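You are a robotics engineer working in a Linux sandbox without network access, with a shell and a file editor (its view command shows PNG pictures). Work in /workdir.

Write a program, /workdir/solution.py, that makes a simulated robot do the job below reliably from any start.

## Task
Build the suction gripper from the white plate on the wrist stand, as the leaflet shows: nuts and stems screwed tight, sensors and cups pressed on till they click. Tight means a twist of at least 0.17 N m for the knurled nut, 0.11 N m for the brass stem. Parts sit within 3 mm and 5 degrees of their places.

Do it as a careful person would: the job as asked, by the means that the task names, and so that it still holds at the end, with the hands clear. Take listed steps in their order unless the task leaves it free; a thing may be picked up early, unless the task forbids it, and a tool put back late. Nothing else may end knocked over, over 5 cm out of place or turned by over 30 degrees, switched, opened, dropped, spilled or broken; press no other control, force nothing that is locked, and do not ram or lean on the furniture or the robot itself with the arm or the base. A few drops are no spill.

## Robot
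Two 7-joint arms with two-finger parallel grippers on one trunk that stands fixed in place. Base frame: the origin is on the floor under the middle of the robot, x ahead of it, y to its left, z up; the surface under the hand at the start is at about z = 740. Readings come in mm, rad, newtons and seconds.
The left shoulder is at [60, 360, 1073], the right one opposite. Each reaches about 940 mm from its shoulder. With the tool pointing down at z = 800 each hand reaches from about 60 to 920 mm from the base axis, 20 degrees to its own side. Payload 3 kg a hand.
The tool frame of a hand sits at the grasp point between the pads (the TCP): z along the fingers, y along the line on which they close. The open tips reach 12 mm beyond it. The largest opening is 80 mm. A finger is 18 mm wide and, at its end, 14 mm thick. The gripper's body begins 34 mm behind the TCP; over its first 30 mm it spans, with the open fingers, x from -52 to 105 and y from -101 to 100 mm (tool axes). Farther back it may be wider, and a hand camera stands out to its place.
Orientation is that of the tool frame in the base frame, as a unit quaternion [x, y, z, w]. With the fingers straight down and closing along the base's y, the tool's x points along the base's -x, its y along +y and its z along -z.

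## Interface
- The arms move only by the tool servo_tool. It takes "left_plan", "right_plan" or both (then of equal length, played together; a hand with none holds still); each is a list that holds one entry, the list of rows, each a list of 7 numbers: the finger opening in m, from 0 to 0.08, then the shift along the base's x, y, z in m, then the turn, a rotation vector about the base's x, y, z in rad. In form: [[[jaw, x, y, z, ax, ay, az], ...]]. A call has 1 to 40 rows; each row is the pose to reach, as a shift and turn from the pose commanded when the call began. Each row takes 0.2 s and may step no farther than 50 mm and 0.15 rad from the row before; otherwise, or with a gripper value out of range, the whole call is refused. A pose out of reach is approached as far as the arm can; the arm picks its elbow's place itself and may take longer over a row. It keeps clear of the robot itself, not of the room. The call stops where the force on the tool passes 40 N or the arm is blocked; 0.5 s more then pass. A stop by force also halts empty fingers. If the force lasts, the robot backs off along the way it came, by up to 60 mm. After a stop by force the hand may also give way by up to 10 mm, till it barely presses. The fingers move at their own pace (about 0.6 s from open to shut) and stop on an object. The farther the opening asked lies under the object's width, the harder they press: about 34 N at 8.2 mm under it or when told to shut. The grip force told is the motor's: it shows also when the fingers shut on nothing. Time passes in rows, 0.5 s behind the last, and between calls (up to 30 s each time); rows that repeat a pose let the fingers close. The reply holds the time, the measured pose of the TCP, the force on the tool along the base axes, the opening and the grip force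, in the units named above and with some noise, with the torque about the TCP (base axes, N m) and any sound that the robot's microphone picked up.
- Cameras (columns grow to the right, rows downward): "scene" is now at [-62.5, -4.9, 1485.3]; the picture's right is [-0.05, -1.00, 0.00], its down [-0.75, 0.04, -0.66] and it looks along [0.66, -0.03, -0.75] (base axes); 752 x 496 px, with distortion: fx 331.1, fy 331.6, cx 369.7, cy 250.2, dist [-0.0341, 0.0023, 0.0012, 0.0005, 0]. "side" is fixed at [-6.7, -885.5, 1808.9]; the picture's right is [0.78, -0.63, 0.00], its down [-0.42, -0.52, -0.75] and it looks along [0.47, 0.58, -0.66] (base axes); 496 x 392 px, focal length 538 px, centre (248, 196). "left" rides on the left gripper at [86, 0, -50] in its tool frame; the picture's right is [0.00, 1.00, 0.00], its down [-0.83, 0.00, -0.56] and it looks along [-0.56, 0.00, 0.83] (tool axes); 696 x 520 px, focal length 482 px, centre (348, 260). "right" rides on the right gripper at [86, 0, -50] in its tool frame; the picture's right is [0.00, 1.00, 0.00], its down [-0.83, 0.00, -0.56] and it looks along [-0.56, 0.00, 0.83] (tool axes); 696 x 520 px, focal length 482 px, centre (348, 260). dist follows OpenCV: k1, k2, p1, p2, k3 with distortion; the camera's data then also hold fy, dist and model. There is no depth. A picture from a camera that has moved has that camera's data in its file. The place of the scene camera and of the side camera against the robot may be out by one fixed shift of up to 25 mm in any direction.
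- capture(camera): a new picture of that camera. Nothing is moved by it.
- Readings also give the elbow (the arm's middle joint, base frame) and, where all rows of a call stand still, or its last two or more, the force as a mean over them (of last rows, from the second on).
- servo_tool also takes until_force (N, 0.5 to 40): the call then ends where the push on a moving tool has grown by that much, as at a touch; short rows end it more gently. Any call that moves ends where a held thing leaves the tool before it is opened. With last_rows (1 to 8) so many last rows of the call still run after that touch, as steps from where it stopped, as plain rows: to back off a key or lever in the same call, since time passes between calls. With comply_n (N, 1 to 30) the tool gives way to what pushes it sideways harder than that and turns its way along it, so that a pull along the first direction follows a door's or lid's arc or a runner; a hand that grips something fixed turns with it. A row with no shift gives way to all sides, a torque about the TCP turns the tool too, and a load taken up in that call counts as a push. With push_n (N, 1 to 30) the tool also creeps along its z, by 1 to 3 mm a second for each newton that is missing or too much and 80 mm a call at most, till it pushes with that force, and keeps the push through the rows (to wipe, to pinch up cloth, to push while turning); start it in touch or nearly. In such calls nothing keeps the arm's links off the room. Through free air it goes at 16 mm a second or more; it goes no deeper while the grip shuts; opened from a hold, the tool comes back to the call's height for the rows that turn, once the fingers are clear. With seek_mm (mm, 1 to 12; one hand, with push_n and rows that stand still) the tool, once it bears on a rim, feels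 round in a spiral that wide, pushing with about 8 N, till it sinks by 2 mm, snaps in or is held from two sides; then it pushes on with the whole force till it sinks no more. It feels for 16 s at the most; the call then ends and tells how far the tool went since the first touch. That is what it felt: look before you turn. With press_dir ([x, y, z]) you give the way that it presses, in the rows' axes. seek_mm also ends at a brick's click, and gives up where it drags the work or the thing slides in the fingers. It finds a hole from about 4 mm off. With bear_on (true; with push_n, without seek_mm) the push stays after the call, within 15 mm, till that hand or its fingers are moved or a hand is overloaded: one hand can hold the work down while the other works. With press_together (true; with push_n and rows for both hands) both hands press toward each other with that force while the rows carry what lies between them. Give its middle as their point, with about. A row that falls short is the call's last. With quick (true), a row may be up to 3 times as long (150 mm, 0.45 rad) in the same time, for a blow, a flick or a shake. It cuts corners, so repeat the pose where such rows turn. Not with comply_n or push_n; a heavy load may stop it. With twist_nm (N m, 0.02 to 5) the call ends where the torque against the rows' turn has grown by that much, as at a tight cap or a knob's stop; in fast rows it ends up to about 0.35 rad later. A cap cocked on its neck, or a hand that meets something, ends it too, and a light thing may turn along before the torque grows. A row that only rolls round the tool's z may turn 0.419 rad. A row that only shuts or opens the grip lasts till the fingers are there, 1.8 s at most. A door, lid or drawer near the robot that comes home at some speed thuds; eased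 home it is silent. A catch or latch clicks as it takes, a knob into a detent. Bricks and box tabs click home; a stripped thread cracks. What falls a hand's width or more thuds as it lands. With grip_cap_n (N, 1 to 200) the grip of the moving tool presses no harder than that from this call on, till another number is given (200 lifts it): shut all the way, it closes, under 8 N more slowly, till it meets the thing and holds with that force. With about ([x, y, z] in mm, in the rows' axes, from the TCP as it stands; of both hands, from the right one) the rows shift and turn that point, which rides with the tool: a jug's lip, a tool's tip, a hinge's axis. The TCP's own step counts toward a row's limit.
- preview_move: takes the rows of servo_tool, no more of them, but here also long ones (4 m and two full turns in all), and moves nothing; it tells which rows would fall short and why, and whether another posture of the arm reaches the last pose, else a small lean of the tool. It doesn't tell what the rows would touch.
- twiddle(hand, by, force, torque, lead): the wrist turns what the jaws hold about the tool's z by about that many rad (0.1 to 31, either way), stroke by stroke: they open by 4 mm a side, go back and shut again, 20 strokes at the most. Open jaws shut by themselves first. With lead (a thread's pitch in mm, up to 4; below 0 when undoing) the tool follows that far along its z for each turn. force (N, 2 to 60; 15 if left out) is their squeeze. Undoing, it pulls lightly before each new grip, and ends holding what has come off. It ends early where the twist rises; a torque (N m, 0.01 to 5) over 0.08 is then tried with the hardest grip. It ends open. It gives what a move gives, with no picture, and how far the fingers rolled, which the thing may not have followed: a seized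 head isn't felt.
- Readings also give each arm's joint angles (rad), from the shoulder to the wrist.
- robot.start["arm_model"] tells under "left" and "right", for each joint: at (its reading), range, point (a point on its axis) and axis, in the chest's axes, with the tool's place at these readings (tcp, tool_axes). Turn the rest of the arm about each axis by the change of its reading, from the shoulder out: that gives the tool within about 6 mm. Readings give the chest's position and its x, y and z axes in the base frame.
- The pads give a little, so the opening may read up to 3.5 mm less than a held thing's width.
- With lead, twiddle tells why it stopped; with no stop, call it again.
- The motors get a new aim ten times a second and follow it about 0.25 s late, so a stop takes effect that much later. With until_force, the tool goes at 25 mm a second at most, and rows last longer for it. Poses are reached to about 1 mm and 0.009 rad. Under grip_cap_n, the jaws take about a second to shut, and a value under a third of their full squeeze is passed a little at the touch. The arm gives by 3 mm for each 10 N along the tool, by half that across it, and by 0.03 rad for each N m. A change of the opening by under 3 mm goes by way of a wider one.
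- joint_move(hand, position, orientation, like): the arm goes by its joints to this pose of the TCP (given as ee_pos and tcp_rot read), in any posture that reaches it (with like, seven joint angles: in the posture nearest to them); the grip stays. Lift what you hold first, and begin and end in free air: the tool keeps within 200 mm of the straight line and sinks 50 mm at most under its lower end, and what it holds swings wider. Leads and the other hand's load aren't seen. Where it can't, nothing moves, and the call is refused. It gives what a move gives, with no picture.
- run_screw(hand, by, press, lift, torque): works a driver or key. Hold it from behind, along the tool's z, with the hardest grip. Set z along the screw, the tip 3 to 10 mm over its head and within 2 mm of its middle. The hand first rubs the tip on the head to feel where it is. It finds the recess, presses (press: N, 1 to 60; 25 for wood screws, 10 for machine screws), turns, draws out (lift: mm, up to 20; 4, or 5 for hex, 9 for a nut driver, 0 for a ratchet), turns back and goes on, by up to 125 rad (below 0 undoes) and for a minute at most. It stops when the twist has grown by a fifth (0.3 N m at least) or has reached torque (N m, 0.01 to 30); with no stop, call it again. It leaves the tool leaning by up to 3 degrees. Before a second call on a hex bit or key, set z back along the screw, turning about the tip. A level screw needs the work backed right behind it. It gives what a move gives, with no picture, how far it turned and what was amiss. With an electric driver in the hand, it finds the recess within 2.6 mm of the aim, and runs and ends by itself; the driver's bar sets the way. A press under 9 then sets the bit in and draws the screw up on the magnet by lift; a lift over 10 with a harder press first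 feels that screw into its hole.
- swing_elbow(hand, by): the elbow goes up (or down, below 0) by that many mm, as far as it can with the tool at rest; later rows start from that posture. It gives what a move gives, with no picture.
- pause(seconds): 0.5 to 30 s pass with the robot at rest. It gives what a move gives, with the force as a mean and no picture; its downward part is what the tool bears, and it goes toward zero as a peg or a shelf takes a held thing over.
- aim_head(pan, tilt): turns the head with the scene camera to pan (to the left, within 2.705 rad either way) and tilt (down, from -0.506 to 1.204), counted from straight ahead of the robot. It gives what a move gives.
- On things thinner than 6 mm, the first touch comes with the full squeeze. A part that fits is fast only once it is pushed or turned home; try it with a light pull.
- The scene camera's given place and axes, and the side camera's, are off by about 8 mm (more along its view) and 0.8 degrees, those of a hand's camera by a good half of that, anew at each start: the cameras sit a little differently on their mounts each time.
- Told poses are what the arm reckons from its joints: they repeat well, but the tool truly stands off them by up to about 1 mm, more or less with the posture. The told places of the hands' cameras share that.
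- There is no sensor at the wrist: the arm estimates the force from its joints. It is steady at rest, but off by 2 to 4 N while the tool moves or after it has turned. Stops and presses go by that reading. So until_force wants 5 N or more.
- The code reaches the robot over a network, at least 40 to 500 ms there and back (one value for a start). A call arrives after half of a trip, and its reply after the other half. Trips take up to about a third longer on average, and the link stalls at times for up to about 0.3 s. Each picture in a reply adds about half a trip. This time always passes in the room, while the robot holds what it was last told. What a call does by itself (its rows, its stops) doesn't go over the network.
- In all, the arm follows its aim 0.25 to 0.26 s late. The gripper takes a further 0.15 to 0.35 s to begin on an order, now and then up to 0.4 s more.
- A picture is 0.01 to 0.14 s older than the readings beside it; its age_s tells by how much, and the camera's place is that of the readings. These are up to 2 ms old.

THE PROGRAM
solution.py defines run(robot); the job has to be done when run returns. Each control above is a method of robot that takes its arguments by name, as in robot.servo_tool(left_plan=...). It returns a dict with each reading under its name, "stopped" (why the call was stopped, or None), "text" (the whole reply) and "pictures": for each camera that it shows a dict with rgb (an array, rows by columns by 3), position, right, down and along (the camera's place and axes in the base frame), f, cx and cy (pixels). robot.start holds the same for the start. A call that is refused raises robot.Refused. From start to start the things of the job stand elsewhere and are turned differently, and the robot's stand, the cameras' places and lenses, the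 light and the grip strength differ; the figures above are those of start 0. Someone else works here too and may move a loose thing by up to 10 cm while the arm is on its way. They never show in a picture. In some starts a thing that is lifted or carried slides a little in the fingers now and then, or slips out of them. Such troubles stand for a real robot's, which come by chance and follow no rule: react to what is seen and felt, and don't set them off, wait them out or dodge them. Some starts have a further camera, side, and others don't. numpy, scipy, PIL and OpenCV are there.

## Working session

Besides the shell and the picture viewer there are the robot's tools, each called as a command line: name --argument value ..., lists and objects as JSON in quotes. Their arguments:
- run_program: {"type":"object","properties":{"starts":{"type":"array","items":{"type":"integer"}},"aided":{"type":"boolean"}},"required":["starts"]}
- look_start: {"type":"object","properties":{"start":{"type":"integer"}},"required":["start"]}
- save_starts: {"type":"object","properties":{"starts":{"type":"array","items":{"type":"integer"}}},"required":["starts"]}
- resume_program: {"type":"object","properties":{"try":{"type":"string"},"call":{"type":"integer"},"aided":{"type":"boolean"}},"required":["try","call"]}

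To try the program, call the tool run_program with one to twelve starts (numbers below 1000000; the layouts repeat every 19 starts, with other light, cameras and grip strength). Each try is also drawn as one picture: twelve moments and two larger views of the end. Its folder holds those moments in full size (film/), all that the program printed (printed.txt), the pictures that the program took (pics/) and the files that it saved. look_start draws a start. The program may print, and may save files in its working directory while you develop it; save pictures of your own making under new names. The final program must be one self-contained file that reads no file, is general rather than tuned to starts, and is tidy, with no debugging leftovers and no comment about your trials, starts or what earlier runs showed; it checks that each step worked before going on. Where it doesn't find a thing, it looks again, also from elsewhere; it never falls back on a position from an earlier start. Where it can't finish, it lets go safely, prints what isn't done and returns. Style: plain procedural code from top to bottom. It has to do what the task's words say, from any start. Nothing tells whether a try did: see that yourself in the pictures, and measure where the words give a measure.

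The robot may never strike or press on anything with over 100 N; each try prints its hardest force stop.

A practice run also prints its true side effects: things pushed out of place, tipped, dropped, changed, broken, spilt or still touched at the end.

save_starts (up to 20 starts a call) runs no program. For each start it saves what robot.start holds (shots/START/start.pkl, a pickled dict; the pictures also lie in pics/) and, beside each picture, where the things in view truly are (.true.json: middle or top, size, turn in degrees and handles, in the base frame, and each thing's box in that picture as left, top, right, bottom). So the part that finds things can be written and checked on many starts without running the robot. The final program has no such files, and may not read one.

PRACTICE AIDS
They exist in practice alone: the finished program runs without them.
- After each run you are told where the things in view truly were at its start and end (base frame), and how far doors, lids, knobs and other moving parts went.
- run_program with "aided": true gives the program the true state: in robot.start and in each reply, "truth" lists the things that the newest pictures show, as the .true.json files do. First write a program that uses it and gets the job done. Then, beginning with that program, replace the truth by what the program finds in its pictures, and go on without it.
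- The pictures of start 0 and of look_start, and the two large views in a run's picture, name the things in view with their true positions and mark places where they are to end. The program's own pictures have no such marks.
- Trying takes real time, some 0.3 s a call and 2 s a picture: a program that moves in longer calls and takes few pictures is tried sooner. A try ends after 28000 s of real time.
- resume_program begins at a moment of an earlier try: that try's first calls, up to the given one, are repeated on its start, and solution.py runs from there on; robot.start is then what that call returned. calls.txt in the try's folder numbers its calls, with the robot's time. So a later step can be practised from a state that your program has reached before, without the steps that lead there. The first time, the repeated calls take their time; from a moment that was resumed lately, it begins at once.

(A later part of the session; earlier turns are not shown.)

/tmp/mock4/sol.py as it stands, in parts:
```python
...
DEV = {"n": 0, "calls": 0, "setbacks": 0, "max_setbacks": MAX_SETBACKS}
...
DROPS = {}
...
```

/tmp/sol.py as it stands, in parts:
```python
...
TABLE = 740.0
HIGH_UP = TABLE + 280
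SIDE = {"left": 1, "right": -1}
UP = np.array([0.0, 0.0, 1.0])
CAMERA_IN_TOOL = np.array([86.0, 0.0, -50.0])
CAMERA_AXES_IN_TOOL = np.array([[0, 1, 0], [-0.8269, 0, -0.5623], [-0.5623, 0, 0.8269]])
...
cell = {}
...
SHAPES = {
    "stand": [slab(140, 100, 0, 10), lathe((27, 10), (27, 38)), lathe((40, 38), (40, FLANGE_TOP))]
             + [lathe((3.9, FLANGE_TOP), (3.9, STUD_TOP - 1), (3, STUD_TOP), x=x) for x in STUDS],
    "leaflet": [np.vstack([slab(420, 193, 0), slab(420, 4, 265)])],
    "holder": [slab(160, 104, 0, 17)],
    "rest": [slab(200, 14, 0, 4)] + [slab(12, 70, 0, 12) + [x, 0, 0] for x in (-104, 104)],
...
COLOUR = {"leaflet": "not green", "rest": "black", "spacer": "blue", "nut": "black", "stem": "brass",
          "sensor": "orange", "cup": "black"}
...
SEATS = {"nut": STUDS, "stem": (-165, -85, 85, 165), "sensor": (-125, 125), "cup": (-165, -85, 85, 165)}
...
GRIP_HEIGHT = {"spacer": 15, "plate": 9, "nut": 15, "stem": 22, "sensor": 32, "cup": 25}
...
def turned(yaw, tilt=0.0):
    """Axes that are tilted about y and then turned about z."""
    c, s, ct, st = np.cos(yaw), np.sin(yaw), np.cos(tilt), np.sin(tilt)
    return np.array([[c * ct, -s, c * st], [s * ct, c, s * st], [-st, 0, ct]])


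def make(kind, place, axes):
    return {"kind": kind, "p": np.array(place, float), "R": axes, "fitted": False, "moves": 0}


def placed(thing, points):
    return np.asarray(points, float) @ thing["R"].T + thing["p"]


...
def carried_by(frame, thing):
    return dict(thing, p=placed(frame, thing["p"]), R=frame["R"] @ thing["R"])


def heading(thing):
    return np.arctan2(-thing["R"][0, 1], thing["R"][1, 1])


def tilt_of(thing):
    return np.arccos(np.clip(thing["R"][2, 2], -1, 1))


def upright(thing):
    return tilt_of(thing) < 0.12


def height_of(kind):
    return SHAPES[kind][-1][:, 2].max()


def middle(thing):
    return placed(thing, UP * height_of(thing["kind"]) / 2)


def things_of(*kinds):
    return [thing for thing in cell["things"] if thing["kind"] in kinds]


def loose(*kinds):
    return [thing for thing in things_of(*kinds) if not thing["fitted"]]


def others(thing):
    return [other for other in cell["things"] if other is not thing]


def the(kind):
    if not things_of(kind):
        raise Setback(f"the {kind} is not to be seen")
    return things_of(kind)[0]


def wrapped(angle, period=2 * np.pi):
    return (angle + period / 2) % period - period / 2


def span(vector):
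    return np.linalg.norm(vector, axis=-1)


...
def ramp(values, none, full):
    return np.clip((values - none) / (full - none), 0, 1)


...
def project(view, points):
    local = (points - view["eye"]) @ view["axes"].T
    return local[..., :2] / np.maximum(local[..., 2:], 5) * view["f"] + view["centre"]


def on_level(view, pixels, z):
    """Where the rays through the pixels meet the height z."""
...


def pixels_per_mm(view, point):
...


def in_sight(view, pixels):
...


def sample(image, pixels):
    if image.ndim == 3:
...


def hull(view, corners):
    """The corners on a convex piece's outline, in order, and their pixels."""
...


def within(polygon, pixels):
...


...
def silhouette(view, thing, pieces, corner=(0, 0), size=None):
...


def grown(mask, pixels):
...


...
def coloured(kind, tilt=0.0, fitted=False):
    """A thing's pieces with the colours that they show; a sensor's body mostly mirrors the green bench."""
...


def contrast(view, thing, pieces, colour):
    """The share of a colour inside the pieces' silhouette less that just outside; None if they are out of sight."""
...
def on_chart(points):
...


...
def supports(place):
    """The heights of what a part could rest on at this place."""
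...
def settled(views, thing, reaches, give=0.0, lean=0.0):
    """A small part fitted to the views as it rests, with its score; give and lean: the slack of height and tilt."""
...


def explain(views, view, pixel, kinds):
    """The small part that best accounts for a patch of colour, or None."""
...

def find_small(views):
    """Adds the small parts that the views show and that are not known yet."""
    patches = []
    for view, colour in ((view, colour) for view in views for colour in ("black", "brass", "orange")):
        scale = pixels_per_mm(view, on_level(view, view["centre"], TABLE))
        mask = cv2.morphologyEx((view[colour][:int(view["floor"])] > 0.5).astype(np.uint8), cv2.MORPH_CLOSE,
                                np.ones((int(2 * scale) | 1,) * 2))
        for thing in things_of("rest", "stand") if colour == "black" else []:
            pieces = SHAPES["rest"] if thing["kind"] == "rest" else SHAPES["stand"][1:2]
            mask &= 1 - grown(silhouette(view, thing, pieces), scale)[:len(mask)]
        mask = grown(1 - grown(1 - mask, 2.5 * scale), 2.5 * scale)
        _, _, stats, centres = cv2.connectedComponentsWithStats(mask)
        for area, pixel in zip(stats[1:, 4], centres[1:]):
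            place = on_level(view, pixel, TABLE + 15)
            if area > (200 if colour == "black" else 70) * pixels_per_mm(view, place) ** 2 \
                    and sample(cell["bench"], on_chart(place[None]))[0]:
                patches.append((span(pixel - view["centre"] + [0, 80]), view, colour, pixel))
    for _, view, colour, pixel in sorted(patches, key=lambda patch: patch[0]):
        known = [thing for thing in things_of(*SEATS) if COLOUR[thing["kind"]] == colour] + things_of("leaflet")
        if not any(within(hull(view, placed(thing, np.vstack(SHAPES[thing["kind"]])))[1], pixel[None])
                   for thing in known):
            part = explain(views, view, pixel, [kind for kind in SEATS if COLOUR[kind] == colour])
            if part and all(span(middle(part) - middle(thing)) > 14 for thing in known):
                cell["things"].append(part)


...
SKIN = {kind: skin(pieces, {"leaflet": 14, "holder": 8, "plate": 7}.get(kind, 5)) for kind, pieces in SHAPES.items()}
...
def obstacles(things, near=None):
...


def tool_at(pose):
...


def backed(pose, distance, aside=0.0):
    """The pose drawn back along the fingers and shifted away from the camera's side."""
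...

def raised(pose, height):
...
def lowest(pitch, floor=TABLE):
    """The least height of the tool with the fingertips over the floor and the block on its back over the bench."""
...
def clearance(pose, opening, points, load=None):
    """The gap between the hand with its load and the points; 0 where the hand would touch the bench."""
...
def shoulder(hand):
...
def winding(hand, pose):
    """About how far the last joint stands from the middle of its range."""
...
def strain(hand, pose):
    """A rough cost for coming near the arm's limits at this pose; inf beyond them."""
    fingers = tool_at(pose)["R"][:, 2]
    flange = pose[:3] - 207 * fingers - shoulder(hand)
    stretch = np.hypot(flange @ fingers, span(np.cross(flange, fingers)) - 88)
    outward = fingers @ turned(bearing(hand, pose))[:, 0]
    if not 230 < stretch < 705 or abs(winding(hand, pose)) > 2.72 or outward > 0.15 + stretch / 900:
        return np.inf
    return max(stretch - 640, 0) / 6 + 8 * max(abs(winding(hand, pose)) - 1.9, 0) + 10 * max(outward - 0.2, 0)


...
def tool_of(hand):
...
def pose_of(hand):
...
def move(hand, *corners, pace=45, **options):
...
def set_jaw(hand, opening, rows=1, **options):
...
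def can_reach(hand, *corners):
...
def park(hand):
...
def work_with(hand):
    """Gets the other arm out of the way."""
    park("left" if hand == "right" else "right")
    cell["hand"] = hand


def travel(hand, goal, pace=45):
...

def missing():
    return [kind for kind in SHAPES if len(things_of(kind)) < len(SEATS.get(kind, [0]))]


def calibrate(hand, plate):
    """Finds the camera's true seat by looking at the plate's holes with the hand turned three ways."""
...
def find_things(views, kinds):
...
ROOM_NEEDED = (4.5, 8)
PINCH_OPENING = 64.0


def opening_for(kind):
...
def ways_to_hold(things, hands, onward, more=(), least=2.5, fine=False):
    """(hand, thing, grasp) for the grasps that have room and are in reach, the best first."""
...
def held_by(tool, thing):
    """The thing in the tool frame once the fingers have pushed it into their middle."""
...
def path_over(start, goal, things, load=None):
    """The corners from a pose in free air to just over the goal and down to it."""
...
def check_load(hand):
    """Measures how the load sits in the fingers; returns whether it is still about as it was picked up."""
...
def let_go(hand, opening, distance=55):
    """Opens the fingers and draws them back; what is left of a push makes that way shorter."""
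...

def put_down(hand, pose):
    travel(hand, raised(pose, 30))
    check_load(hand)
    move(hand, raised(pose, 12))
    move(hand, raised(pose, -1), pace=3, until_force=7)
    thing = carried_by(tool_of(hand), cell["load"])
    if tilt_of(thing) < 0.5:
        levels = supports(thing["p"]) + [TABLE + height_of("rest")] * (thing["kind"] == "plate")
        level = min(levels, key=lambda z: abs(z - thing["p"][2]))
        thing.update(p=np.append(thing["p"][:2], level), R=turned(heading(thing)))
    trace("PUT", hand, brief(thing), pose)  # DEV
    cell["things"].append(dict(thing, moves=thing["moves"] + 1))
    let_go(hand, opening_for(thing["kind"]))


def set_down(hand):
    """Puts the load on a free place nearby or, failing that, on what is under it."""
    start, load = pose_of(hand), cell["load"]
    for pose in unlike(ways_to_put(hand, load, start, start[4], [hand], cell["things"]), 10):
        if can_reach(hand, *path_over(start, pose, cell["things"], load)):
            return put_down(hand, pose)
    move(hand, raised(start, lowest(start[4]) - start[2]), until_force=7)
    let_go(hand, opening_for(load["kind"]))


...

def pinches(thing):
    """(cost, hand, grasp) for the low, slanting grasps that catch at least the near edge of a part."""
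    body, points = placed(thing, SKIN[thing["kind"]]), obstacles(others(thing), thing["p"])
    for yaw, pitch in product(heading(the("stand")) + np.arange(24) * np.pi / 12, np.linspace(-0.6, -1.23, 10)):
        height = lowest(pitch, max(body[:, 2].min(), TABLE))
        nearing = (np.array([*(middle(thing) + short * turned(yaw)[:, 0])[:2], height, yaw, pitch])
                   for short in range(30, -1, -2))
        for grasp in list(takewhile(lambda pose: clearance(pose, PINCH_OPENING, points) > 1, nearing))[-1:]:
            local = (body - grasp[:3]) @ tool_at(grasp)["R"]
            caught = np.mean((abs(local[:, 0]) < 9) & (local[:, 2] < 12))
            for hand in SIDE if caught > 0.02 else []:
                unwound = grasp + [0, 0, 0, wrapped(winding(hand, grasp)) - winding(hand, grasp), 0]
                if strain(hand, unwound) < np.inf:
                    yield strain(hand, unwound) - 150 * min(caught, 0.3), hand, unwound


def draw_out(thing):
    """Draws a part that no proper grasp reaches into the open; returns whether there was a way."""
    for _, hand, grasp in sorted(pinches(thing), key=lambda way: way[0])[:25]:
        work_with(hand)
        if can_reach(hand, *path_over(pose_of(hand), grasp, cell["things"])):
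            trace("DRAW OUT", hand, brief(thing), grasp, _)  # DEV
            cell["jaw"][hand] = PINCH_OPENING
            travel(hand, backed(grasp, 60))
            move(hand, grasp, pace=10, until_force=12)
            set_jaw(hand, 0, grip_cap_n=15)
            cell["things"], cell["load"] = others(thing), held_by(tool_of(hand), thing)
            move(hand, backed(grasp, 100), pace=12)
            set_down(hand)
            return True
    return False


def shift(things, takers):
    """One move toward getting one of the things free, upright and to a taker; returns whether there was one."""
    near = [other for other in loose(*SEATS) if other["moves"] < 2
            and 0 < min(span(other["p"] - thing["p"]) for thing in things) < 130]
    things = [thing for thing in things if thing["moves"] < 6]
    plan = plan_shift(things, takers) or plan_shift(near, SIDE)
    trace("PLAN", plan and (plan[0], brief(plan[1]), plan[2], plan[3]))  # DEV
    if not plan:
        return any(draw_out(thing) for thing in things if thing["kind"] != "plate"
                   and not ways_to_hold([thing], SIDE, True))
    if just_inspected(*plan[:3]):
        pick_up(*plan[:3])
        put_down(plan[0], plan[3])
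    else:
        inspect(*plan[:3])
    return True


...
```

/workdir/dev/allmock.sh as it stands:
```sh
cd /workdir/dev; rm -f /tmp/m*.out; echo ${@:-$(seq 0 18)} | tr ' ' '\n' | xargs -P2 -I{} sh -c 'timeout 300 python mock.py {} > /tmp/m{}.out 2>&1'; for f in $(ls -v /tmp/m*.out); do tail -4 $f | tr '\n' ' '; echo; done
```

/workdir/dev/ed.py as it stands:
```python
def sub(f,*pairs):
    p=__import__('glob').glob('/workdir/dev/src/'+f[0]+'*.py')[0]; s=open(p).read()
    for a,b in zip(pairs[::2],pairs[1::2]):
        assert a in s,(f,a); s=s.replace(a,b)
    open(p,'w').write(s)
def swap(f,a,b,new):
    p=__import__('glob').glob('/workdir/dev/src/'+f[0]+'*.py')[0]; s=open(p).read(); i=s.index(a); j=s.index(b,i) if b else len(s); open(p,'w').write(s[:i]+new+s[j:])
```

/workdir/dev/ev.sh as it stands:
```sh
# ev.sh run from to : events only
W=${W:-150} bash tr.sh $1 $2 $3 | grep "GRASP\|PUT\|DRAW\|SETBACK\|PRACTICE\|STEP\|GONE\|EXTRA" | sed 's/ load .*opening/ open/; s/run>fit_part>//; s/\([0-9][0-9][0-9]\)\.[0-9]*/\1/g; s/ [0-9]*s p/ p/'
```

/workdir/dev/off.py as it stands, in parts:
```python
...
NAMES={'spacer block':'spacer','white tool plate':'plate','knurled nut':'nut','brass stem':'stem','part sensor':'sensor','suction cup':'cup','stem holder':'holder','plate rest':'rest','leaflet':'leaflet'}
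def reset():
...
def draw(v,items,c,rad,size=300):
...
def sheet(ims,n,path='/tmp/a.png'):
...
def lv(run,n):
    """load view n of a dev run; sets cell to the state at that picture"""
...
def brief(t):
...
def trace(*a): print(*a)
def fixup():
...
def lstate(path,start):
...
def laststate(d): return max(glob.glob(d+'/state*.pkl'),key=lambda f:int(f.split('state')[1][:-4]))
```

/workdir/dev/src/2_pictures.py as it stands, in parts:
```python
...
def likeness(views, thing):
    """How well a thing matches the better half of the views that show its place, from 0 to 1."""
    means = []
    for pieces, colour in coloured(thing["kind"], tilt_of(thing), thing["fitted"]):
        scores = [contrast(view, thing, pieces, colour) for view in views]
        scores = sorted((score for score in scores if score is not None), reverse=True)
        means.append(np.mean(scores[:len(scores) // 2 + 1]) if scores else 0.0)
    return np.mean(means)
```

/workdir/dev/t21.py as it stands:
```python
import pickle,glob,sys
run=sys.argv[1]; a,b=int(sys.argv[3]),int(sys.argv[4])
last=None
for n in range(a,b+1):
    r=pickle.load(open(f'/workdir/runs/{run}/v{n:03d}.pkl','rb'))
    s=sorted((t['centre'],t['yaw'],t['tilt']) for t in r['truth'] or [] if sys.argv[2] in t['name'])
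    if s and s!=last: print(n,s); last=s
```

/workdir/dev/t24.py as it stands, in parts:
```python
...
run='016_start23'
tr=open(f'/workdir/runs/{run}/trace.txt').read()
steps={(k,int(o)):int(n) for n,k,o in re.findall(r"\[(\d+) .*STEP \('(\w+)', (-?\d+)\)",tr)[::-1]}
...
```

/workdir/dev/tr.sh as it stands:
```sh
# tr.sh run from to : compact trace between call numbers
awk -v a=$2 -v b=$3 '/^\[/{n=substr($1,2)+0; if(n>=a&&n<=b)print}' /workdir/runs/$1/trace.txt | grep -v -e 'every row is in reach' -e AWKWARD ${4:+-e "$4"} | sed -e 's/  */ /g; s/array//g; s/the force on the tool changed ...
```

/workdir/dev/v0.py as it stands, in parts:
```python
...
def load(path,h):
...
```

View /workdir/start0/pics/000_side.png

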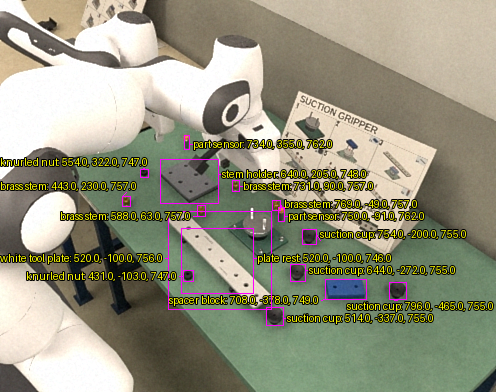

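```bash
cd /workdir/dev; cat > /tmp/e.py <<'E'
from ed import *
swap('6','def pinches(thing):','def shift(things, takers):','''def pinches(thing):
    """(merit, grasp, opening) for the low, slanting grasps that catch at least the near edge of a part."""
    body, points = placed(thing, SKIN[thing["kind"]]), obstacles(others(thing), thing["p"])
    yaws = heading(the("stand")) + np.arange(48) * np.pi / 24
    for yaw, pitch, margin in product(yaws, np.linspace(-0.6, -1.23, 10), (8, 20)):
        level = body @ turned(yaw)
        centre, opening = (level.min(axis=0) + level.max(axis=0)) / 2, np.ptp(level[:, 1]) + margin
        height = lowest(pitch, max(body[:, 2].min(), TABLE))
        nearing = (np.array([*(turned(yaw) @ (centre + [short, 0, 0]))[:2], height, yaw, pitch])
                   for short in range(30, -1, -2) if opening < 80)
        for grasp in list(takewhile(lambda pose: clearance(pose, opening, points) > 1, nearing))[-1:]:
            local = (body - grasp[:3]) @ tool_at(grasp)["R"]
            caught = np.mean((abs(local[:, 0]) < 9) & (local[:, 2] < 12))
            if caught > 0.02:
                yield 150 * min(caught, 0.3) + margin / 4, grasp, opening


def holds_along(plate):
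    """(merit, grasp, opening) for the grasps across the plate, anywhere along it."""
    points, opening = obstacles(others(plate)), opening_for("plate") - 8
    for offset, turn in product(range(-180, 181, 10), (0, np.pi)):
        grasp = np.append(placed(plate, [offset, 0, GRIP_HEIGHT["plate"]]), [heading(plate) + turn, 0])
        grasp[2] = max(grasp[2], lowest(0))
        if clearance(grasp, opening, points) > 2.5:
            yield -abs(offset) / 5, grasp, opening


def draw_out(thing):
    """Draws a thing that no proper grasp reaches into the open; returns whether there was a way."""
    is_plate, ways = thing["kind"] == "plate", []
    for (merit, grasp, opening), hand in product(holds_along(thing) if is_plate else pinches(thing), SIDE):
        grasp = grasp + [0, 0, 0, wrapped(winding(hand, grasp)) - winding(hand, grasp), 0]
        if strain(hand, grasp) < np.inf:
            ways.append((strain(hand, grasp) - merit + 3 * (hand != cell["hand"]), hand, grasp, opening))
    for _, hand, grasp, opening in sorted(ways, key=lambda way: way[0])[:40]:
        work_with(hand)
        if can_reach(hand, *path_over(pose_of(hand), grasp, cell["things"])):
            trace("DRAW OUT", hand, brief(thing), grasp, opening, _)  # DEV
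            cell["jaw"][hand] = opening
            travel(hand, backed(grasp, 60))
            move(hand, grasp, pace=10, until_force=12)
            set_jaw(hand, 0, grip_cap_n=200 if is_plate else 7)
            cell["things"], cell["load"] = others(thing), held_by(tool_of(hand), thing)
            if is_plate:
                across = turned(heading(thing))[:, 1]
                away = 20 * across * np.sign(across @ (thing["p"] - the("stand")["p"]))
                move(hand, grasp + [*away[:2], 1, 0, 0], pace=4, until_force=15)
                release(hand)
            else:
                move(hand, backed(grasp, 100), pace=12)
                set_down(hand)
            return True
    return False


''')
sub('6','PINCH_OPENING = 64.0\n','','''        return any(draw_out(thing) for thing in things if thing["kind"] != "plate"
                   and not ways_to_hold([thing], SIDE, True))''','''        return any(draw_out(thing) for thing in things if not upright(thing) or not ways_to_hold([thing], SIDE, True))''')
swap('6','def put_down(hand, pose):','def set_down(hand):','''def release(hand):
    """Lets go of the load where it rests and keeps its new place."""
    thing = carried_by(tool_of(hand), cell["load"])
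    if tilt_of(thing) < 0.5:
        levels = supports(thing["p"]) + [TABLE + height_of("rest")] * (thing["kind"] == "plate")
        level = min(levels, key=lambda z: abs(z - thing["p"][2]))
        thing.update(p=np.append(thing["p"][:2], level), R=turned(heading(thing)))
    trace("PUT", hand, brief(thing), pose_of(hand))  # DEV
    cell["things"].append(dict(thing, moves=thing["moves"] + 1))
    let_go(hand, opening_for(thing["kind"]))


def put_down(hand, pose):
    travel(hand, raised(pose, 30))
    check_load(hand)
    move(hand, raised(pose, 12))
    move(hand, raised(pose, -1), pace=3, until_force=7)
    release(hand)


''')
sub('4','''    if not 230 < stretch < 705 or abs(winding(hand, pose)) > 2.72 or outward > 0.15 + stretch / 900:
        return np.inf''','''    crossing = span((flange + shoulder(hand) - shoulder(OTHER[hand]))[:2]) < 290
    if crossing or not 230 < stretch < 705 or abs(winding(hand, pose)) > 2.72 or outward > 0.15 + stretch / 900:
        return np.inf''','park("left" if hand == "right" else "right")','park(OTHER[hand])')
sub('1','SIDE = {"left": 1, "right": -1}\n','SIDE = {"left": 1, "right": -1}\nOTHER = {"left": "right", "right": "left"}\n')
E
PYTHONPATH=. python /tmp/e.py; cat > t25.py <<'E'
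exec(open('off.py').read())
for f in ('017_start32/state679.pkl','017_start32/state746.pkl'):
    reset(); lstate('/workdir/runs/'+f,4)
    for t in [t for t in loose('sensor') if not upright(t)]:
        print(brief(t),middle(t)); t0=time.time()
        for w in sorted(pinches(t),key=lambda w:-w[0])[:3]: print(*w)
        print(time.time()-t0)
lstate('/workdir/runs/017_start36/state610.pkl',4)
for w in sorted(holds_along(the('plate')),key=lambda w:-w[0])[:3]: print(*w)
E
python t25.py; W=200 bash tr.sh 017_start31 428 434 | cut -c1-150; bash ev.sh 017_start33 1100 1400 | cut -c1-130
```

```text
sensor(668.3,-162.8,748.0 y33.1 t90 s0.61) [ 687.16 -150.49  748.  ]
37.13513513513514 [ 672.09 -153.54  756.99    3.4    -0.81] 33.78149055587471
35.78378378378378 [ 672.09 -153.54  757.13    3.4    -0.74] 33.78149055587471
30.675675675675677 [ 667.1  -158.    756.99    3.53   -0.81] 41.266857879583085
2.6595466136932373
sensor(681.2,-164.4,748.0 y43.8 t90 s0.59) [ 697.46 -148.8   748.  ]
9.054054054054054 [ 670.01 -159.15  759.98    3.53   -0.88] 47.80543964689065
6.054054054054054 [ 670.01 -159.15  759.98    3.53   -0.88] 35.80543964689065
2.6005265712738037
-14.0 [ 591.89 -180.75  761.      1.58    0.  ] 70.0
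-14.0 [ 591.89 -180.75  761.      4.72    0.  ] 70.0
-16.0 [ 592.01 -190.75  761.      1.58    0.  ] 70.0
[428 636s p103] preview left [668.06 98.38 766.78 1.31 -0.88] 12 left hand would fall short: row 4, 5, 6, 7 (row 4: the arm is stretched; short by 27.
[429 636s p103] preview left [668.06 98.38 766.5 1.31 -0.95] 12 left hand would fall short: row 4, 5, 6, 7, 8, 9, 10, 11, 12 (row 4: the arm is stretc
[430 636s p103] preview left [668.06 98.38 768.19 1.31 -1.02] 12 left hand would fall short: row 1, 2, 4, 5, 6, 7, 8, 9, 10, 11, 12 (row 1: the arm wo
[431 636s p103] preview left [668.06 98.38 772.12 1.31 -1.09] 12 left hand would fall short: row 1, 2, 4, 5, 6, 7, 8, 9, 10, 11, 12 (row 1: the arm wo
[432 636s p103] preview left [668.06 98.38 775.9 1.31 -1.16] 12 left hand would fall short: row 1, 2, 3, 4, 5, 6, 7, 8, 9, 10, 11, 12 (row 1: the arm 
[433 636s p103] preview left [668.06 98.38 779.51 1.31 -1.23] 12 left hand would fall short: row 1, 2, 3, 4, 5, 6, 7, 8, 9, 10, 11, 12 (row 1: the arm
[434 668s p103] L 28 [395.2 -151.2 923.4] off [-15.2 711.2 116.6] 2.461 F [-0.4 -1. -1.1] Tz -0.14 open 27.6 0.0 q [1.8 0.9 -0.7 -0.5 -0.9] ['left han
[1106 p250] GRASP right cup(575,-279,740 y-0.0 t0 s0.96) [575 -279 765 0.52 0.] open 36.0
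[1109 p250] PRACTICE DROP cup 5 9 [621 34.7 890] fit_part>bring_over>travel>move
[1110 p250] SETBACK the cup has slipped out of the fingers @ bring_over>travel>move>send>send
[1176 p280] STEP ('cup', 85) cpu 268
[1190 p284] SETBACK the fingers did not get round the cup @ fetch>pick_up
[1253 p312] STEP ('cup', 85) cpu 318
[1268 p316] GRASP right cup(561,17.8,740 y-0.0 t0 s0.72) [561 17.81 765 -0. 0.] open 35.8
[1282 p319] STEP ('cup', 165) cpu 319
[1288 p321] SETBACK no loose cup is to be seen @ fetch
[1323 p337] STEP ('cup', 165) cpu 331
[1325 p337] DRAW OUT left cup(610,32.1,749 y94.7 t66 s0.73) [609 45.76 768 -2.88 -1.02] -40.442070859340234
[1330 p337] PRACTICE DROP cup 2 6 [555 30.9 803] shift><genexpr>>draw_out>move
[1331 p337] SETBACK the cup has slipped out of the fingers @ make_room>shift><genexpr>>draw_out>move>send>send
[1366 p353] STEP ('cup', 165) cpu 344
[1367 p353] DRAW OUT right cup(566,14.8,749 y119 t66 s0.79) [559 26.71 757 2.36 -0.6] -45.0
[1376 p354] PUT right cup(528,127,750 y119 t66 s0.79) [523 141 757 2.35 -0.6]
[1393 p356] GRASP left cup(532,133,749 y128 t66 s0.78) [518 150 758 -0.9 0.44] open 35.2
[1398 p357] PUT left cup(507,160,740 y98.3 t0 s0.78) [508 162 763 -1.42 -0.72]
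```

```bash
cd /workdir/dev; python t21.py 017_start33 cup 245 340 | cut -c1-220; grep "SURVEY" ../runs/017_start33/trace.txt | tail -n 6 | grep -o "^[^S]*\| cup([^)]*)" | tr -d '\n' | sed 's/\[/\n[/g'; echo; W=200 bash tr.sh 017_start33 1186 1190
```

```text
245 [([562.0, 18.0, 755.0], -35.0, 0), ([576.0, -280.0, 755.0], -71.0, 0), ([661.0, -215.0, 847.0], 90.0, 0), ([661.0, -135.0, 847.0], 139.0, 0)]
251 [([562.0, 18.0, 755.0], -36.0, 0), ([582.0, 45.0, 757.0], -17.0, 76), ([661.0, -215.0, 847.0], 90.0, 0), ([661.0, -135.0, 847.0], 139.0, 0)]
285 [([562.0, 18.0, 755.0], -36.0, 0), ([584.0, 43.0, 757.0], -15.0, 73), ([661.0, -215.0, 847.0], 90.0, 0), ([661.0, -135.0, 847.0], 139.0, 0)]
317 [([610.0, 46.0, 756.0], 95.0, 66), ([660.0, 36.0, 880.0], 50.0, 3), ([661.0, -215.0, 847.0], 90.0, 0), ([661.0, -135.0, 847.0], 139.0, 0)]
318 [([610.0, 46.0, 756.0], 95.0, 66), ([661.0, -215.0, 847.0], 90.0, 0), ([661.0, -135.0, 847.0], 139.0, 0), ([661.0, 35.0, 847.0], 51.0, 0)]
338 [([560.0, 27.0, 756.0], 53.0, 67), ([661.0, -215.0, 847.0], 90.0, 0), ([661.0, -135.0, 847.0], 139.0, 0), ([661.0, 35.0, 847.0], 51.0, 0)]

[1150 1867s p268]  cup(660.4,-215.1,832.0 y89.3 t0 s0.92) cup(660.5,-135.0,832.0 y92.1 t0 s0.85)
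[1176 1915s p280]  cup(660.4,-215.1,832.0 y89.3 t0 s0.92) cup(660.5,-135.0,832.0 y92.1 t0 s0.85) cup(561.3,17.7,740.0 y0.0 t0 s0.72)
[1226 2005s p300]  cup(660.4,-215.1,832.0 y89.3 t0 s0.92) cup(660.5,-135.0,832.0 y92.1 t0 s0.85)
[1253 2059s p312]  cup(660.4,-215.1,832.0 y89.3 t0 s0.92) cup(660.5,-135.0,832.0 y92.1 t0 s0.85) cup(561.2,17.5,740.0 y0.0 t0 s0.71)
[1323 2183s p337]  cup(660.4,-215.1,832.0 y89.3 t0 s0.92) cup(660.5,-135.0,832.0 y92.1 t0 s0.85) cup(660.6,34.5,832.0 y91.6 t0 s0.93) cup(610.4,32.1,749.6 y94.7 t66 s0.73)
[1366 2263s p353]  cup(660.4,-215.1,832.0 y89.3 t0 s0.92) cup(660.5,-135.0,832.0 y92.1 t0 s0.85) cup(660.6,34.5,832.0 y91.6 t0 s0.93) cup(566.0,14.8,749.6 y119.7 t66 s0.79)
[1186 1956s p283] R 5 [561.2 17.4 814.7] off [0.05 0.29 0.3] 0.003 F [0.1 -2.7 -1.7] Tz 0.42 open 48.8 0.0 q [0.5 0.6 0.2 -0.2 0.8] 
[1187 1956s p284] INSPECT right cup(561.3,17.7,740.0 y0.0 t0 s0.72) -> cup(561.7,17.9,740.2 y0.0 t0 s0.71) last view 0.81 [0.11 0.19 -0.]
[1189 1957s p284] R 2 [562. 17.7 801.3] off [-0.33 0.25 -0.05] 0.003 F [0. -2.7 -2.3] Tz 0.33 open 48.8 0.1 q [0.5 0.6 0.2 -0.2 0.8] 
[1190 1959s p284] R 2 {'until_force': 12} [561.6 18.9 778.2] off [0.07 -0.95 -12.95] 0.004 F [-0.2 -0.7 -1.7] Tz 0.1 open 48.8 0.0 q [0.5 0.7 0.2 -0.2 0.8] ['stopped in row 1 (right hand): touch']
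[1190 1959s p284] SETBACK the fingers did not get round the cup @ run>fit_part>fetch>pick_up
```

```bash
cd /workdir/dev; cat > /tmp/e.py <<'E'
from ed import *
swap('3','def find_small(views):',None,'''def patches(view, colour, thickest):
    """A pixel of each patch of this colour on the bench that no known thing explains: its middle or thickest spot."""
    scale = pixels_per_mm(view, on_level(view, view["centre"], TABLE))
    mask = cv2.morphologyEx((view[colour][:int(view["floor"])] > 0.5).astype(np.uint8), cv2.MORPH_CLOSE,
                            np.ones((int(2 * scale) | 1,) * 2))
    for thing in cell["things"]:
        kind = thing["kind"]
        if COLOUR.get(kind) == colour or kind == "stand" and colour == "black":
            pieces = SHAPES[kind][1:2] if kind == "stand" else SHAPES[kind]
            mask &= 1 - grown(silhouette(view, thing, pieces), scale)[:len(mask)]
    mask = grown(1 - grown(1 - mask, 2.5 * scale), 2.5 * scale)
    count, labels, stats, centres = cv2.connectedComponentsWithStats(mask)
    depth = cv2.distanceTransform(mask, cv2.DIST_L2, 5)
    for label in range(1, count):
        pixel = np.array(cv2.minMaxLoc(depth * (labels == label))[3]) if thickest else centres[label]
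        place = on_level(view, pixel, TABLE + 15)
        if stats[label, 4] > (200 if colour == "black" else 70) * pixels_per_mm(view, place) ** 2 \\
                and sample(cell["bench"], on_chart(place[None]))[0]:
            yield pixel


def find_small(views):
    """Adds the small parts that the views show and that are not known yet; later rounds tell touching ones apart."""
    for thickest in (False, True, True):
        colours = sorted({COLOUR[kind] for kind in missing() if kind in SEATS})
        spots = [(view, colour, pixel) for view, colour in product(views, colours)
                 for pixel in patches(view, colour, thickest)]
        for view, colour, pixel in sorted(spots, key=lambda spot: span(spot[2] - spot[0]["centre"] + [0, 80])):
            kinds = [kind for kind in SEATS if COLOUR[kind] == colour]
            known = things_of("leaflet", *kinds)
            if not any(within(hull(view, placed(thing, np.vstack(SHAPES[thing["kind"]])))[1], pixel[None])
                       for thing in known):
                wanted = [kind for kind in kinds if len(things_of(kind)) - len(loose(kind)) < len(SEATS[kind])]
                part = explain(views, view, pixel, wanted)
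                if part and all(span(middle(part) - middle(thing)) > 14 for thing in known):
                    cell["things"].append(part)


''')
sub('5','''def missing():
    return [kind for kind in SHAPES if len(things_of(kind)) < len(SEATS.get(kind, [0]))]


''','')
sub('1','''def the(kind):''','''def missing():
    return [kind for kind in SHAPES if len(things_of(kind)) < len(SEATS.get(kind, [0]))]


def the(kind):''')
E
PYTHONPATH=. python /tmp/e.py; cat > t27.py <<'E'
# replays every first-round survey of the given runs and compares with the truth
exec(open('off.py').read())
import re
for run in sys.argv[1:]:
    tr=open(f'/workdir/runs/{run}/trace.txt').read().split('\n'); prev=None; todo=[]
    for l in tr:
        m=re.match(r'\[(\d+) \d+s p(\d+)\] (SURVEY|SETBACK)',l)
        if m:
            if m[3]=='SURVEY' and prev=='SETBACK': todo.append(int(m[2]))
            prev=m[3]
    for n in todo:
        reset(); lv(run,n); k=16 if any(t['fitted'] for t in things_of('plate')) else 12
        cell['bench']=pickle.load(open(laststate('/workdir/runs/'+run),'rb'))['bench']
        vs=[lv(run,i) for i in range(n-k+1,n+1)]; fixup(); t0=time.time()
        cell["things"] = [thing for thing in cell["things"] if thing["fitted"]]
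        find_things(vs, ("plate", "holder", "stand", "leaflet", "spacer")); find_small(vs)
        truth={}
        for t in vs[-1]['truth']: truth[(t['name'],tuple(t['centre']))]=t
        bad=[]; used=set()
        for t in truth.values():
            kind=NAMES[t['name']]
            if kind in('leaflet','rest'): continue
            c=min(things_of(kind),key=lambda x:span(middle(x)-t['centre']),default=None)
            if c is None or span(middle(c)-t['centre'])>15: bad.append(('MISS',kind,t['centre'],t['tilt'])); continue
            used.add(id(c)); dt=abs(np.degrees(tilt_of(c))-t['tilt'])
            if kind in('nut','spacer','plate'): dt=min(dt,180-dt)
            if span(middle(c)-t['centre'])>4 or dt>(18 if kind in SEATS else 2): bad.append((brief(c),t['centre'],t['tilt']))
        bad+=[('EXTRA',brief(x)) for x in loose(*SEATS) if id(x) not in used]
        if bad: print(run,n,round(time.time()-t0),*bad,flush=True)
    print(run,len(todo),'surveys')
E
(python t27.py 017_start33 017_start32 017_start34 017_start35 > /tmp/o1 2>&1 & python t27.py 017_start31 017_start42 017_start37 017_start36 > /tmp/o2 2>&1; wait); cat /tmp/o1 /tmp/o2 | cut -c1-260
```

```text
017_start33 123 14 ('cup(584.8,19.9,749.6 y-173.7 t66 s0.48)', [562.0, 18.0, 755.0], 0)
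017_start33 10 surveys
017_start32 5 surveys
017_start34 34 12 ('spacer(752.7,-241.1,740.0 y120.2 t0 s0.84)', [749.0, -239.0, 749.0], 0) ('stem(787.8,55.4,740.0 y34.3 t0 s0.71)', [784.0, 57.0, 757.0], 0) ('cup(663.0,-226.6,740.0 y0.0 t0 s0.77)', [659.0, -225.0, 755.0], 0)
017_start34 72 10 ('spacer(752.5,-241.1,740.0 y120.3 t0 s0.84)', [749.0, -239.0, 749.0], 0) ('cup(511.8,-199.7,740.0 y-0.0 t0 s0.72)', [508.0, -198.0, 755.0], 0)
017_start34 186 18 ('sensor(506.6,46.2,740.0 y0.0 t0 s0.69)', [503.0, 48.0, 762.0], 0)
017_start34 6 surveys
017_start35 5 surveys
017_start31 46 12 ('MISS', 'sensor', [501.0, -126.0, 768.0], 91) ('EXTRA', 'sensor(483.1,-126.3,740.0 y0.0 t0 s0.40)')
017_start31 62 13 ('MISS', 'sensor', [501.0, -126.0, 768.0], 91)
017_start31 11 surveys
017_start42 10 surveys
017_start37 6 surveys
017_start36 99 24 ('MISS', 'plate', [567.0, -113.0, 756.0], 0) ('MISS', 'sensor', [568.0, 151.0, 762.0], 0) ('MISS', 'cup', [722.0, -393.0, 755.0], 0) ('MISS', 'cup', [472.0, -253.0, 755.0], 0) ('MISS', 'cup', [491.0, -181.0, 755.0], 0) ('cup(486.1,-36.0,755.3
017_start36 7 surveys
```

```bash
cd /workdir/dev; grep MOUNT ../runs/017_start34/trace.txt; bash ev.sh 017_start31 100 330 | cut -c1-130; cat > t26.py <<'E'
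exec(open('off.py').read())
reset(); ims=[]; c=np.array(eval(sys.argv[4]),float)
for n in range(int(sys.argv[2]),int(sys.argv[3])+1):
    v=lv(sys.argv[1],n)
    if in_sight(v,project(v,c)): ims.append(draw(v,[],c,60,200))
sheet(ims[:10],5)
E
python t26.py 017_start31 35 46 501,-126,768
```

```text
[34 53s p16] MOUNT right [ 1.06 -2.35 -2.17] [0.43 0.15 0.09] 0.1905391327818627
[43 75s p20] MOUNT left [ 0.89 -2.3   2.9 ] [0.15 0.3  0.23] 0.2011920678922966
[111 p31] GRASP right cup(711,-99.0,740 y-0.0 t0 s0.96) [711 -98.98 765 0.26 0.] open 35.3
[116 p32] PUT right cup(580,-179,740 y0.1 t0 s0.96) [580 -180 765 0.26 0.]
[131 p34] GRASP right sensor(770,-8.1,739 y-0.0 t0 s0.86) [770 -8.12 771 0.26 0.22] open 15.0
[133 p34] PRACTICE DROP sensor 4 8 [436 -162 825] shift>put_down>travel>move
[134 p34] SETBACK the sensor has slipped out of the fingers @ make_room>shift>put_down>travel>move>send>send
[161 p46] STEP ('spacer', 0) cpu 59
[184 p50] GRASP left cup(726,82.5,740 y-0.0 t0 s0.65) [726 82.48 765 -3.14 0.] open 36.2
[186 p50] PRACTICE DROP cup 2 6 [638 -12.8 880] shift>put_down>travel>move
[187 p50] SETBACK the cup has slipped out of the fingers @ make_room>shift>put_down>travel>move>send>send
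[240 p74] STEP ('spacer', 0) cpu 107
[253 p76] GRASP left sensor(523,-124,768 y-177 t90 s0.41) [485 -126 776 0.04 0.44] open 14.5
[255 p76] PRACTICE DROP sensor 19 22 [429 -165 826] shift>put_down>travel>move
[256 p76] SETBACK the sensor has slipped out of the fingers @ make_room>shift>put_down>travel>move>send>send
[283 p88] STEP ('spacer', 0) cpu 121
[297 p90] GRASP left cup(749,132,769 y-0.0 t180 s0.88) [749 132 754 -0. 0.] open 33.7
[302 p91] PUT left cup(435,-234,770 y-0.0 t180 s0.88) [436 -234 755 -0. 0.]
[317 p93] GRASP left cup(435,-234,770 y-0.0 t180 s0.84) [434 -233 757 -0.52 0.44] open 33.8
[322 p94] PUT left cup(423,-241,769 y-136 t115 s0.84) [434 -234 765 -2.62 -0.7]
```

View /tmp/a.png

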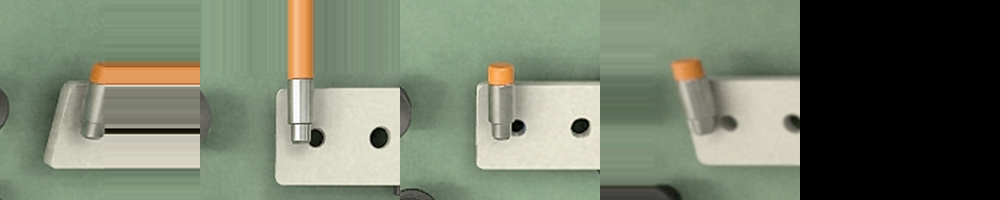

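```bash
cd /workdir/dev; cat > t28.py <<'E'
exec(open('off.py').read())
for run,a,b,p,yaw in (('017_start31',35,46,[523.5,-124.5,768],-177),('017_start32',109,124,[668.3,-162.8,748],33),('015_start28',86,97,[637.8,-199.1,748],176),('017_start42',287,302,[597.3,66.5,748],70)):
    reset(); vs=[lv(run,n) for n in range(a,b+1)]; fixup()
    t=settled(vs,make('sensor',p,turned(np.radians(yaw),np.pi/2)),(3,1.5)); body=coloured('sensor',1.5)[1][0]
    print(brief(t), 'plate light',np.array([np.median(v['light'][silhouette(v,the('plate'),SHAPES['plate'])>0]) for v in vs if silhouette(v,the('plate'),SHAPES['plate']).sum()>3000]))
    for v in vs:
        if contrast(v,t,body,'grey') is None: continue
        row=[contrast(v,t,body,'grey')]
        for hi in (1.3,1.5,1.7):
            v['steel']=v['grey']*ramp(v['light'],hi,hi-.25); row.append(contrast(v,t,body,'steel'))
        print('  ',np.array(row),np.percentile(v['light'][silhouette(v,t,body)>0],[10,50,90]))
E
python t28.py
```

```text
sensor(523.4,-123.7,768.0 y-176.2 t90 s0.38) plate light [1.5  1.46 1.59 1.89 1.58 1.54]
   [ 0.31 -0.1   0.06  0.13] [0.75 1.08 1.73]
   [0.14 0.05 0.13 0.14] [0.7  0.82 1.18]
   [0.14 0.43 0.28 0.18] [0.65 0.84 1.33]
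sensor(668.4,-163.1,748.0 y33.6 t90 s0.59) plate light [0.66 1.51 1.7  1.53 1.62 1.37 1.32 1.25 1.15 1.12 1.05 1.04 1.05]
   [0.63 0.59 0.61 0.62] [0.52 0.63 0.84]
   [0.71 0.56 0.64 0.69] [0.59 0.69 1.28]
   [0.49 0.47 0.47 0.48] [0.41 0.59 0.82]
   [0.47 0.45 0.46 0.46] [0.38 0.55 0.8 ]
   [0.49 0.38 0.47 0.49] [0.42 0.61 1.21]
   [0.52 0.44 0.49 0.51] [0.38 0.54 1.12]
sensor(637.4,-200.2,748.0 y175.8 t90 s0.65) plate light [1.7  1.46 1.52 1.75 1.65 1.51]
   [0.62 0.59 0.61 0.62] [0.66 0.86 1.07]
   [0.66 0.45 0.54 0.6 ] [0.57 0.81 1.43]
   [0.75 0.61 0.7  0.74] [0.64 0.77 1.24]
   [0.66 0.64 0.65 0.66] [0.66 0.77 0.95]
sensor(596.9,66.6,748.0 y69.6 t90 s0.60) plate light [1.45 1.37 1.38 1.31 1.21 1.18 1.33 1.12 0.99 1.42 1.22 1.28 1.15 1.16]
   [0.77 0.5  0.56 0.63] [0.55 0.75 1.71]
   [0.69 0.4  0.46 0.53] [0.57 0.78 1.72]
   [0.55 0.46 0.53 0.55] [0.48 0.66 1.16]
   [0.56 0.26 0.32 0.38] [0.58 0.79 1.9 ]
   [0.58 0.55 0.56 0.57] [0.45 0.59 1.  ]
   [0.53 0.5  0.53 0.53] [0.49 0.65 1.03]
   [0.59 0.52 0.56 0.58] [0.52 0.61 1.12]
```

```bash
cd /workdir/dev; cat > /tmp/e.py <<'E'
from ed import *
sub('2','    return np.mean(means)\n','    return np.average(means, weights=(2, 1)[:len(means)])\n')
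E
PYTHONPATH=. python /tmp/e.py; cat > x_plate.py <<'E'
_dev_step = dev_step
def dev_step(steps):
    _dev_step(steps)
    if steps[0][0] == "nut": raise RuntimeError("dev stop")
_bring_over = bring_over
LEFT = {"spacer": 1, "plate": 2}
def bring_over(hand, pose, seat):
    kind = seat["kind"]
    if LEFT.get(kind):
        LEFT[kind] -= 1; DROPS[kind] = 9
    try: _bring_over(hand, pose, seat)
    finally: DROPS[kind] = 0
E
bash allmock.sh 12 17; python build.py dev 14 - x_plate.py
```

```text
The suction gripper is built. time 1105.3999999999983 calls 771 pictures 139 setbacks 0 12 worst gap 3.2 puts 7 cpu 102 
Setback with the stem: the stem is no longer where it was time 701.9999999999991 calls 510 pictures 89 setbacks 1 17 worst gap 4.0 puts 10 cpu 78 
1635 lines
```

```bash
cd /workdir/dev; grep -n "chdir\|/tmp" mock.py | head; d=$(ls -d /tmp/mock*17* | head -1); grep "GRASP\|PUT\|INSPECT\|STEP\|DRAW" $d/trace.txt | tail -n 14 | sed 's/  */ /g' | cut -c1-170
```

```text
5:shutil.rmtree(f'/tmp/mock{s}',ignore_errors=True); os.makedirs(f'/tmp/mock{s}'); os.chdir(f'/tmp/mock{s}')
6:open('sol.py','w').write(src); exec(compile(src,f'/tmp/mock{s}/sol.py','exec')); cv2.setNumThreads(1)
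[274 334s p61] STEP ('nut', -26) cpu 67
[286 343s p65] INSPECT right nut(453.9,252.0,740.0 y-0.0 t0 s0.98) -> nut(454.0,252.0,740.0 y-0.0 t0 s0.98) last view 1.0 [ 0. -0.01 0. ]
[290 346s p65] GRASP right nut(454.0,252.0,740.0 y-0.0 t0 s0.98) [454.03 251.98 755.01 1.57 0. ] load [ 0. 0. 15.] opening 23.0
[350 459s p68] STEP ('nut', 26) cpu 70
[365 474s p72] INSPECT left nut(787.0,257.0,740.0 y-0.0 t0 s0.94) -> nut(787.0,257.0,740.0 y0.0 t0 s0.98) last view 1.0 [-0.01 0. 0. ]
[370 478s p72] GRASP left nut(787.0,257.0,740.0 y0.0 t0 s0.98) [786.98 257. 755.02 -0.26 0. ] load [-0. 0. 15.] opening 23.0
[375 485s p73] PUT left nut(597.8,72.0,740.0 y0.0 t0 s0.98) [598. 72. 754. -0.26 0. ]
[383 499s p75] INSPECT right nut(597.8,72.0,740.0 y0.0 t0 s0.98) -> nut(598.0,72.0,740.0 y0.0 t0 s0.98) last view 1.0 [-0.01 0.01 0. ]
[387 503s p75] GRASP right nut(598.0,72.0,740.0 y0.0 t0 s0.98) [598. 72. 755.02 -0.26 0. ] load [-0. 0. 15.] opening 23.0
[448 616s p78] STEP ('stem', -165) cpu 74
[458 625s p82] INSPECT right stem(471.9,36.0,740.0 y-17.0 t0 s0.98) -> stem(472.1,35.8,740.2 y-17.1 t0 s0.99) last view 1.0 [-0.05 -0.04 0. ]
[462 629s p82] GRASP right stem(472.1,35.8,740.2 y-17.1 t0 s0.99) [472.11 35.83 762.23 0.75 0. ] load [ 0. 0. 22.] opening 20.0
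[500 693s p85] STEP ('stem', -85) cpu 77
[510 702s p89] INSPECT right stem(417.9,89.9,740.0 y49.0 t0 s0.93) -> stem(420.3,92.6,740.1 y49.1 t0 s0.32) last view 0.07 [-2.24 -2.53 0. ]
```

```bash
cd /workdir/dev; grep "GRASP\|PUT\|INSPECT\|DRAW" /tmp/mock17/trace.txt | grep stem | head -n 16 | sed 's/  */ /g' | cut -c1-170; grep -n "held" mock.py | cut -c1-220
```

```text
[110 139s p31] INSPECT left stem(776.0,55.0,740.0 y-14.8 t0 s0.95) -> stem(775.8,55.1,740.2 y-16.9 t0 s0.98) last view 1.0 [-0.08 0.02 0. ]
[115 142s p31] GRASP left stem(775.8,55.1,740.2 y-16.9 t0 s0.98) [775.78 55.06 762.22 -0.3 0.22] load [ 4.8 -0. 21.47] opening 20.0
[120 150s p32] PUT left stem(471.9,36.0,740.0 y-17.0 t0 s0.98) [472. 36. 761. -0.3 0.22]
[170 206s p40] INSPECT right stem(638.0,-111.0,740.0 y18.3 t0 s0.95) -> stem(637.8,-111.0,740.2 y17.9 t0 s0.98) last view 0.99 [-0.11 -0.01 0. ]
[175 209s p40] GRASP right stem(637.8,-111.0,740.2 y17.9 t0 s0.98) [ 637.79 -111.02 762.23 0.05 0.22] load [ 4.8 0. 21.47] opening 20.0
[180 217s p41] PUT right stem(436.0,180.0,740.0 y17.4 t0 s0.98) [436. 180. 761. 0.05 0.22]
[188 225s p43] INSPECT right stem(773.7,-147.5,749.5 y18.8 t90 s0.90) -> stem(773.6,-147.6,749.6 y19.0 t90 s0.93) last view 1.0 [-0.04 -0.01 0. ]
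[193 229s p43] GRASP right stem(773.6,-147.6,749.6 y19.0 t90 s0.93) [ 790.55 -141.81 758.1 0.33 -0.11] load [16.9 -0. 10.38] opening 20.0
[198 239s p44] PUT right stem(423.5,73.9,749.5 y109.0 t90 s0.93) [417.7 90.88 758.37 1.9 -0.11]
[209 252s p46] INSPECT left stem(423.5,73.9,749.5 y109.0 t90 s0.93) -> stem(423.4,74.2,750.8 y109.0 t90 s0.93) last view 1.0 [ 0. -0.01 0. ]
[214 256s p46] GRASP left stem(423.4,74.2,750.8 y109.0 t90 s0.93) [416.97 92.99 756.89 -1.24 0.44] load [-15.38 0. 14.02] opening 20.0
[219 265s p47] PUT left stem(417.9,89.9,740.0 y49.0 t0 s0.93) [413.97 85.37 773.35 -2.29 -1.13]
[458 625s p82] INSPECT right stem(471.9,36.0,740.0 y-17.0 t0 s0.98) -> stem(472.1,35.8,740.2 y-17.1 t0 s0.99) last view 1.0 [-0.05 -0.04 0. ]
[462 629s p82] GRASP right stem(472.1,35.8,740.2 y-17.1 t0 s0.99) [472.11 35.83 762.23 0.75 0. ] load [ 0. 0. 22.] opening 20.0
[510 702s p89] INSPECT right stem(417.9,89.9,740.0 y49.0 t0 s0.93) -> stem(420.3,92.6,740.1 y49.1 t0 s0.32) last view 0.07 [-2.24 -2.53 0. ]
30:        self.tool={h:make('tool',self.start[h+'_ee_pos'],turned(0,np.pi)) for h in SIDE}; self.yaw={h:0. for h in SIDE}; self.open={h:80 for h in SIDE}; self.held=None; self.worst=99
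45:        if self.held and self.held[0]==h and jaw>0:
46:            w=self.held[1]; self.held=None
49:        if not self.held:
53:                if span(middle(w)-t0['p'])<22: self.held=(h,w,held_by(t0,w)); self.open[h]=WIDTH[w['kind']]-1
58:            if self.held and self.held[0]==h:
59:                w=self.held[1]; k=w['kind']; c=carried_by(n,self.held[2])
68:            ob=obstacles([w for w in W if not (self.held and w is self.held[1]) and span(middle(w)-n['p'])>35],n['p'])
```

```bash
cd /workdir/dev; sed -n 40,56p mock.py | cut -c1-250; ln -sfn /tmp/mock17 ../runs/mock17; ls /tmp/mock17 | tail -n 3; python show.py mock17:88 89; rm ../runs/mock17
```

```text
        if len(v[0])>40: raise self.Refused('rows')
        return {'text':'every row is in reach'}
    def servo_tool(self,**kw):
        h='left' if 'left_plan' in kw else 'right'; rows=np.array(kw[h+'_plan'][0]); assert len(rows)<=40 and 0<=rows[0,0]<=.08
        t0=self.tool[h]; self.t+=.2*len(rows)+.8; stop=None; text=''; tz=0; jaw=rows[0,0]*1000
        if self.held and self.held[0]==h and jaw>0:
            w=self.held[1]; self.held=None
            if tilt_of(w)<.2: w['R']=turned(heading(w))
            if 'seat' not in w: w['p'][2]+=min((740,757),key=lambda z:abs(z-placed(w,SKIN[w['kind']])[:,2].min()))-placed(w,np.vstack(SHAPES[w['kind']]))[:,2].min()
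        if not self.held:
            self.open[h]=jaw
            if jaw==0:
                w=min([w for w in W if w['kind'] in WIDTH],key=lambda w:span(middle(w)-t0['p']))
                if span(middle(w)-t0['p'])<22: self.held=(h,w,held_by(t0,w)); self.open[h]=WIDTH[w['kind']]-1
        for r in rows:
            n=make('tool',t0['p']+r[1:4]*1000,Rotation.from_rotvec(r[4:]).as_matrix()@t0['R']); o=self.tool[h]
            d=Rotation.from_matrix(n['R']@o['R'].T).as_rotvec(); assert span(n['p']-o['p'])<=50 and (span(d)<=.15 or span(d[:2])<.01 and span(d)<.419),(d,n['p']-o['p'])
v087.pkl
v088.pkl
v089.pkl
```

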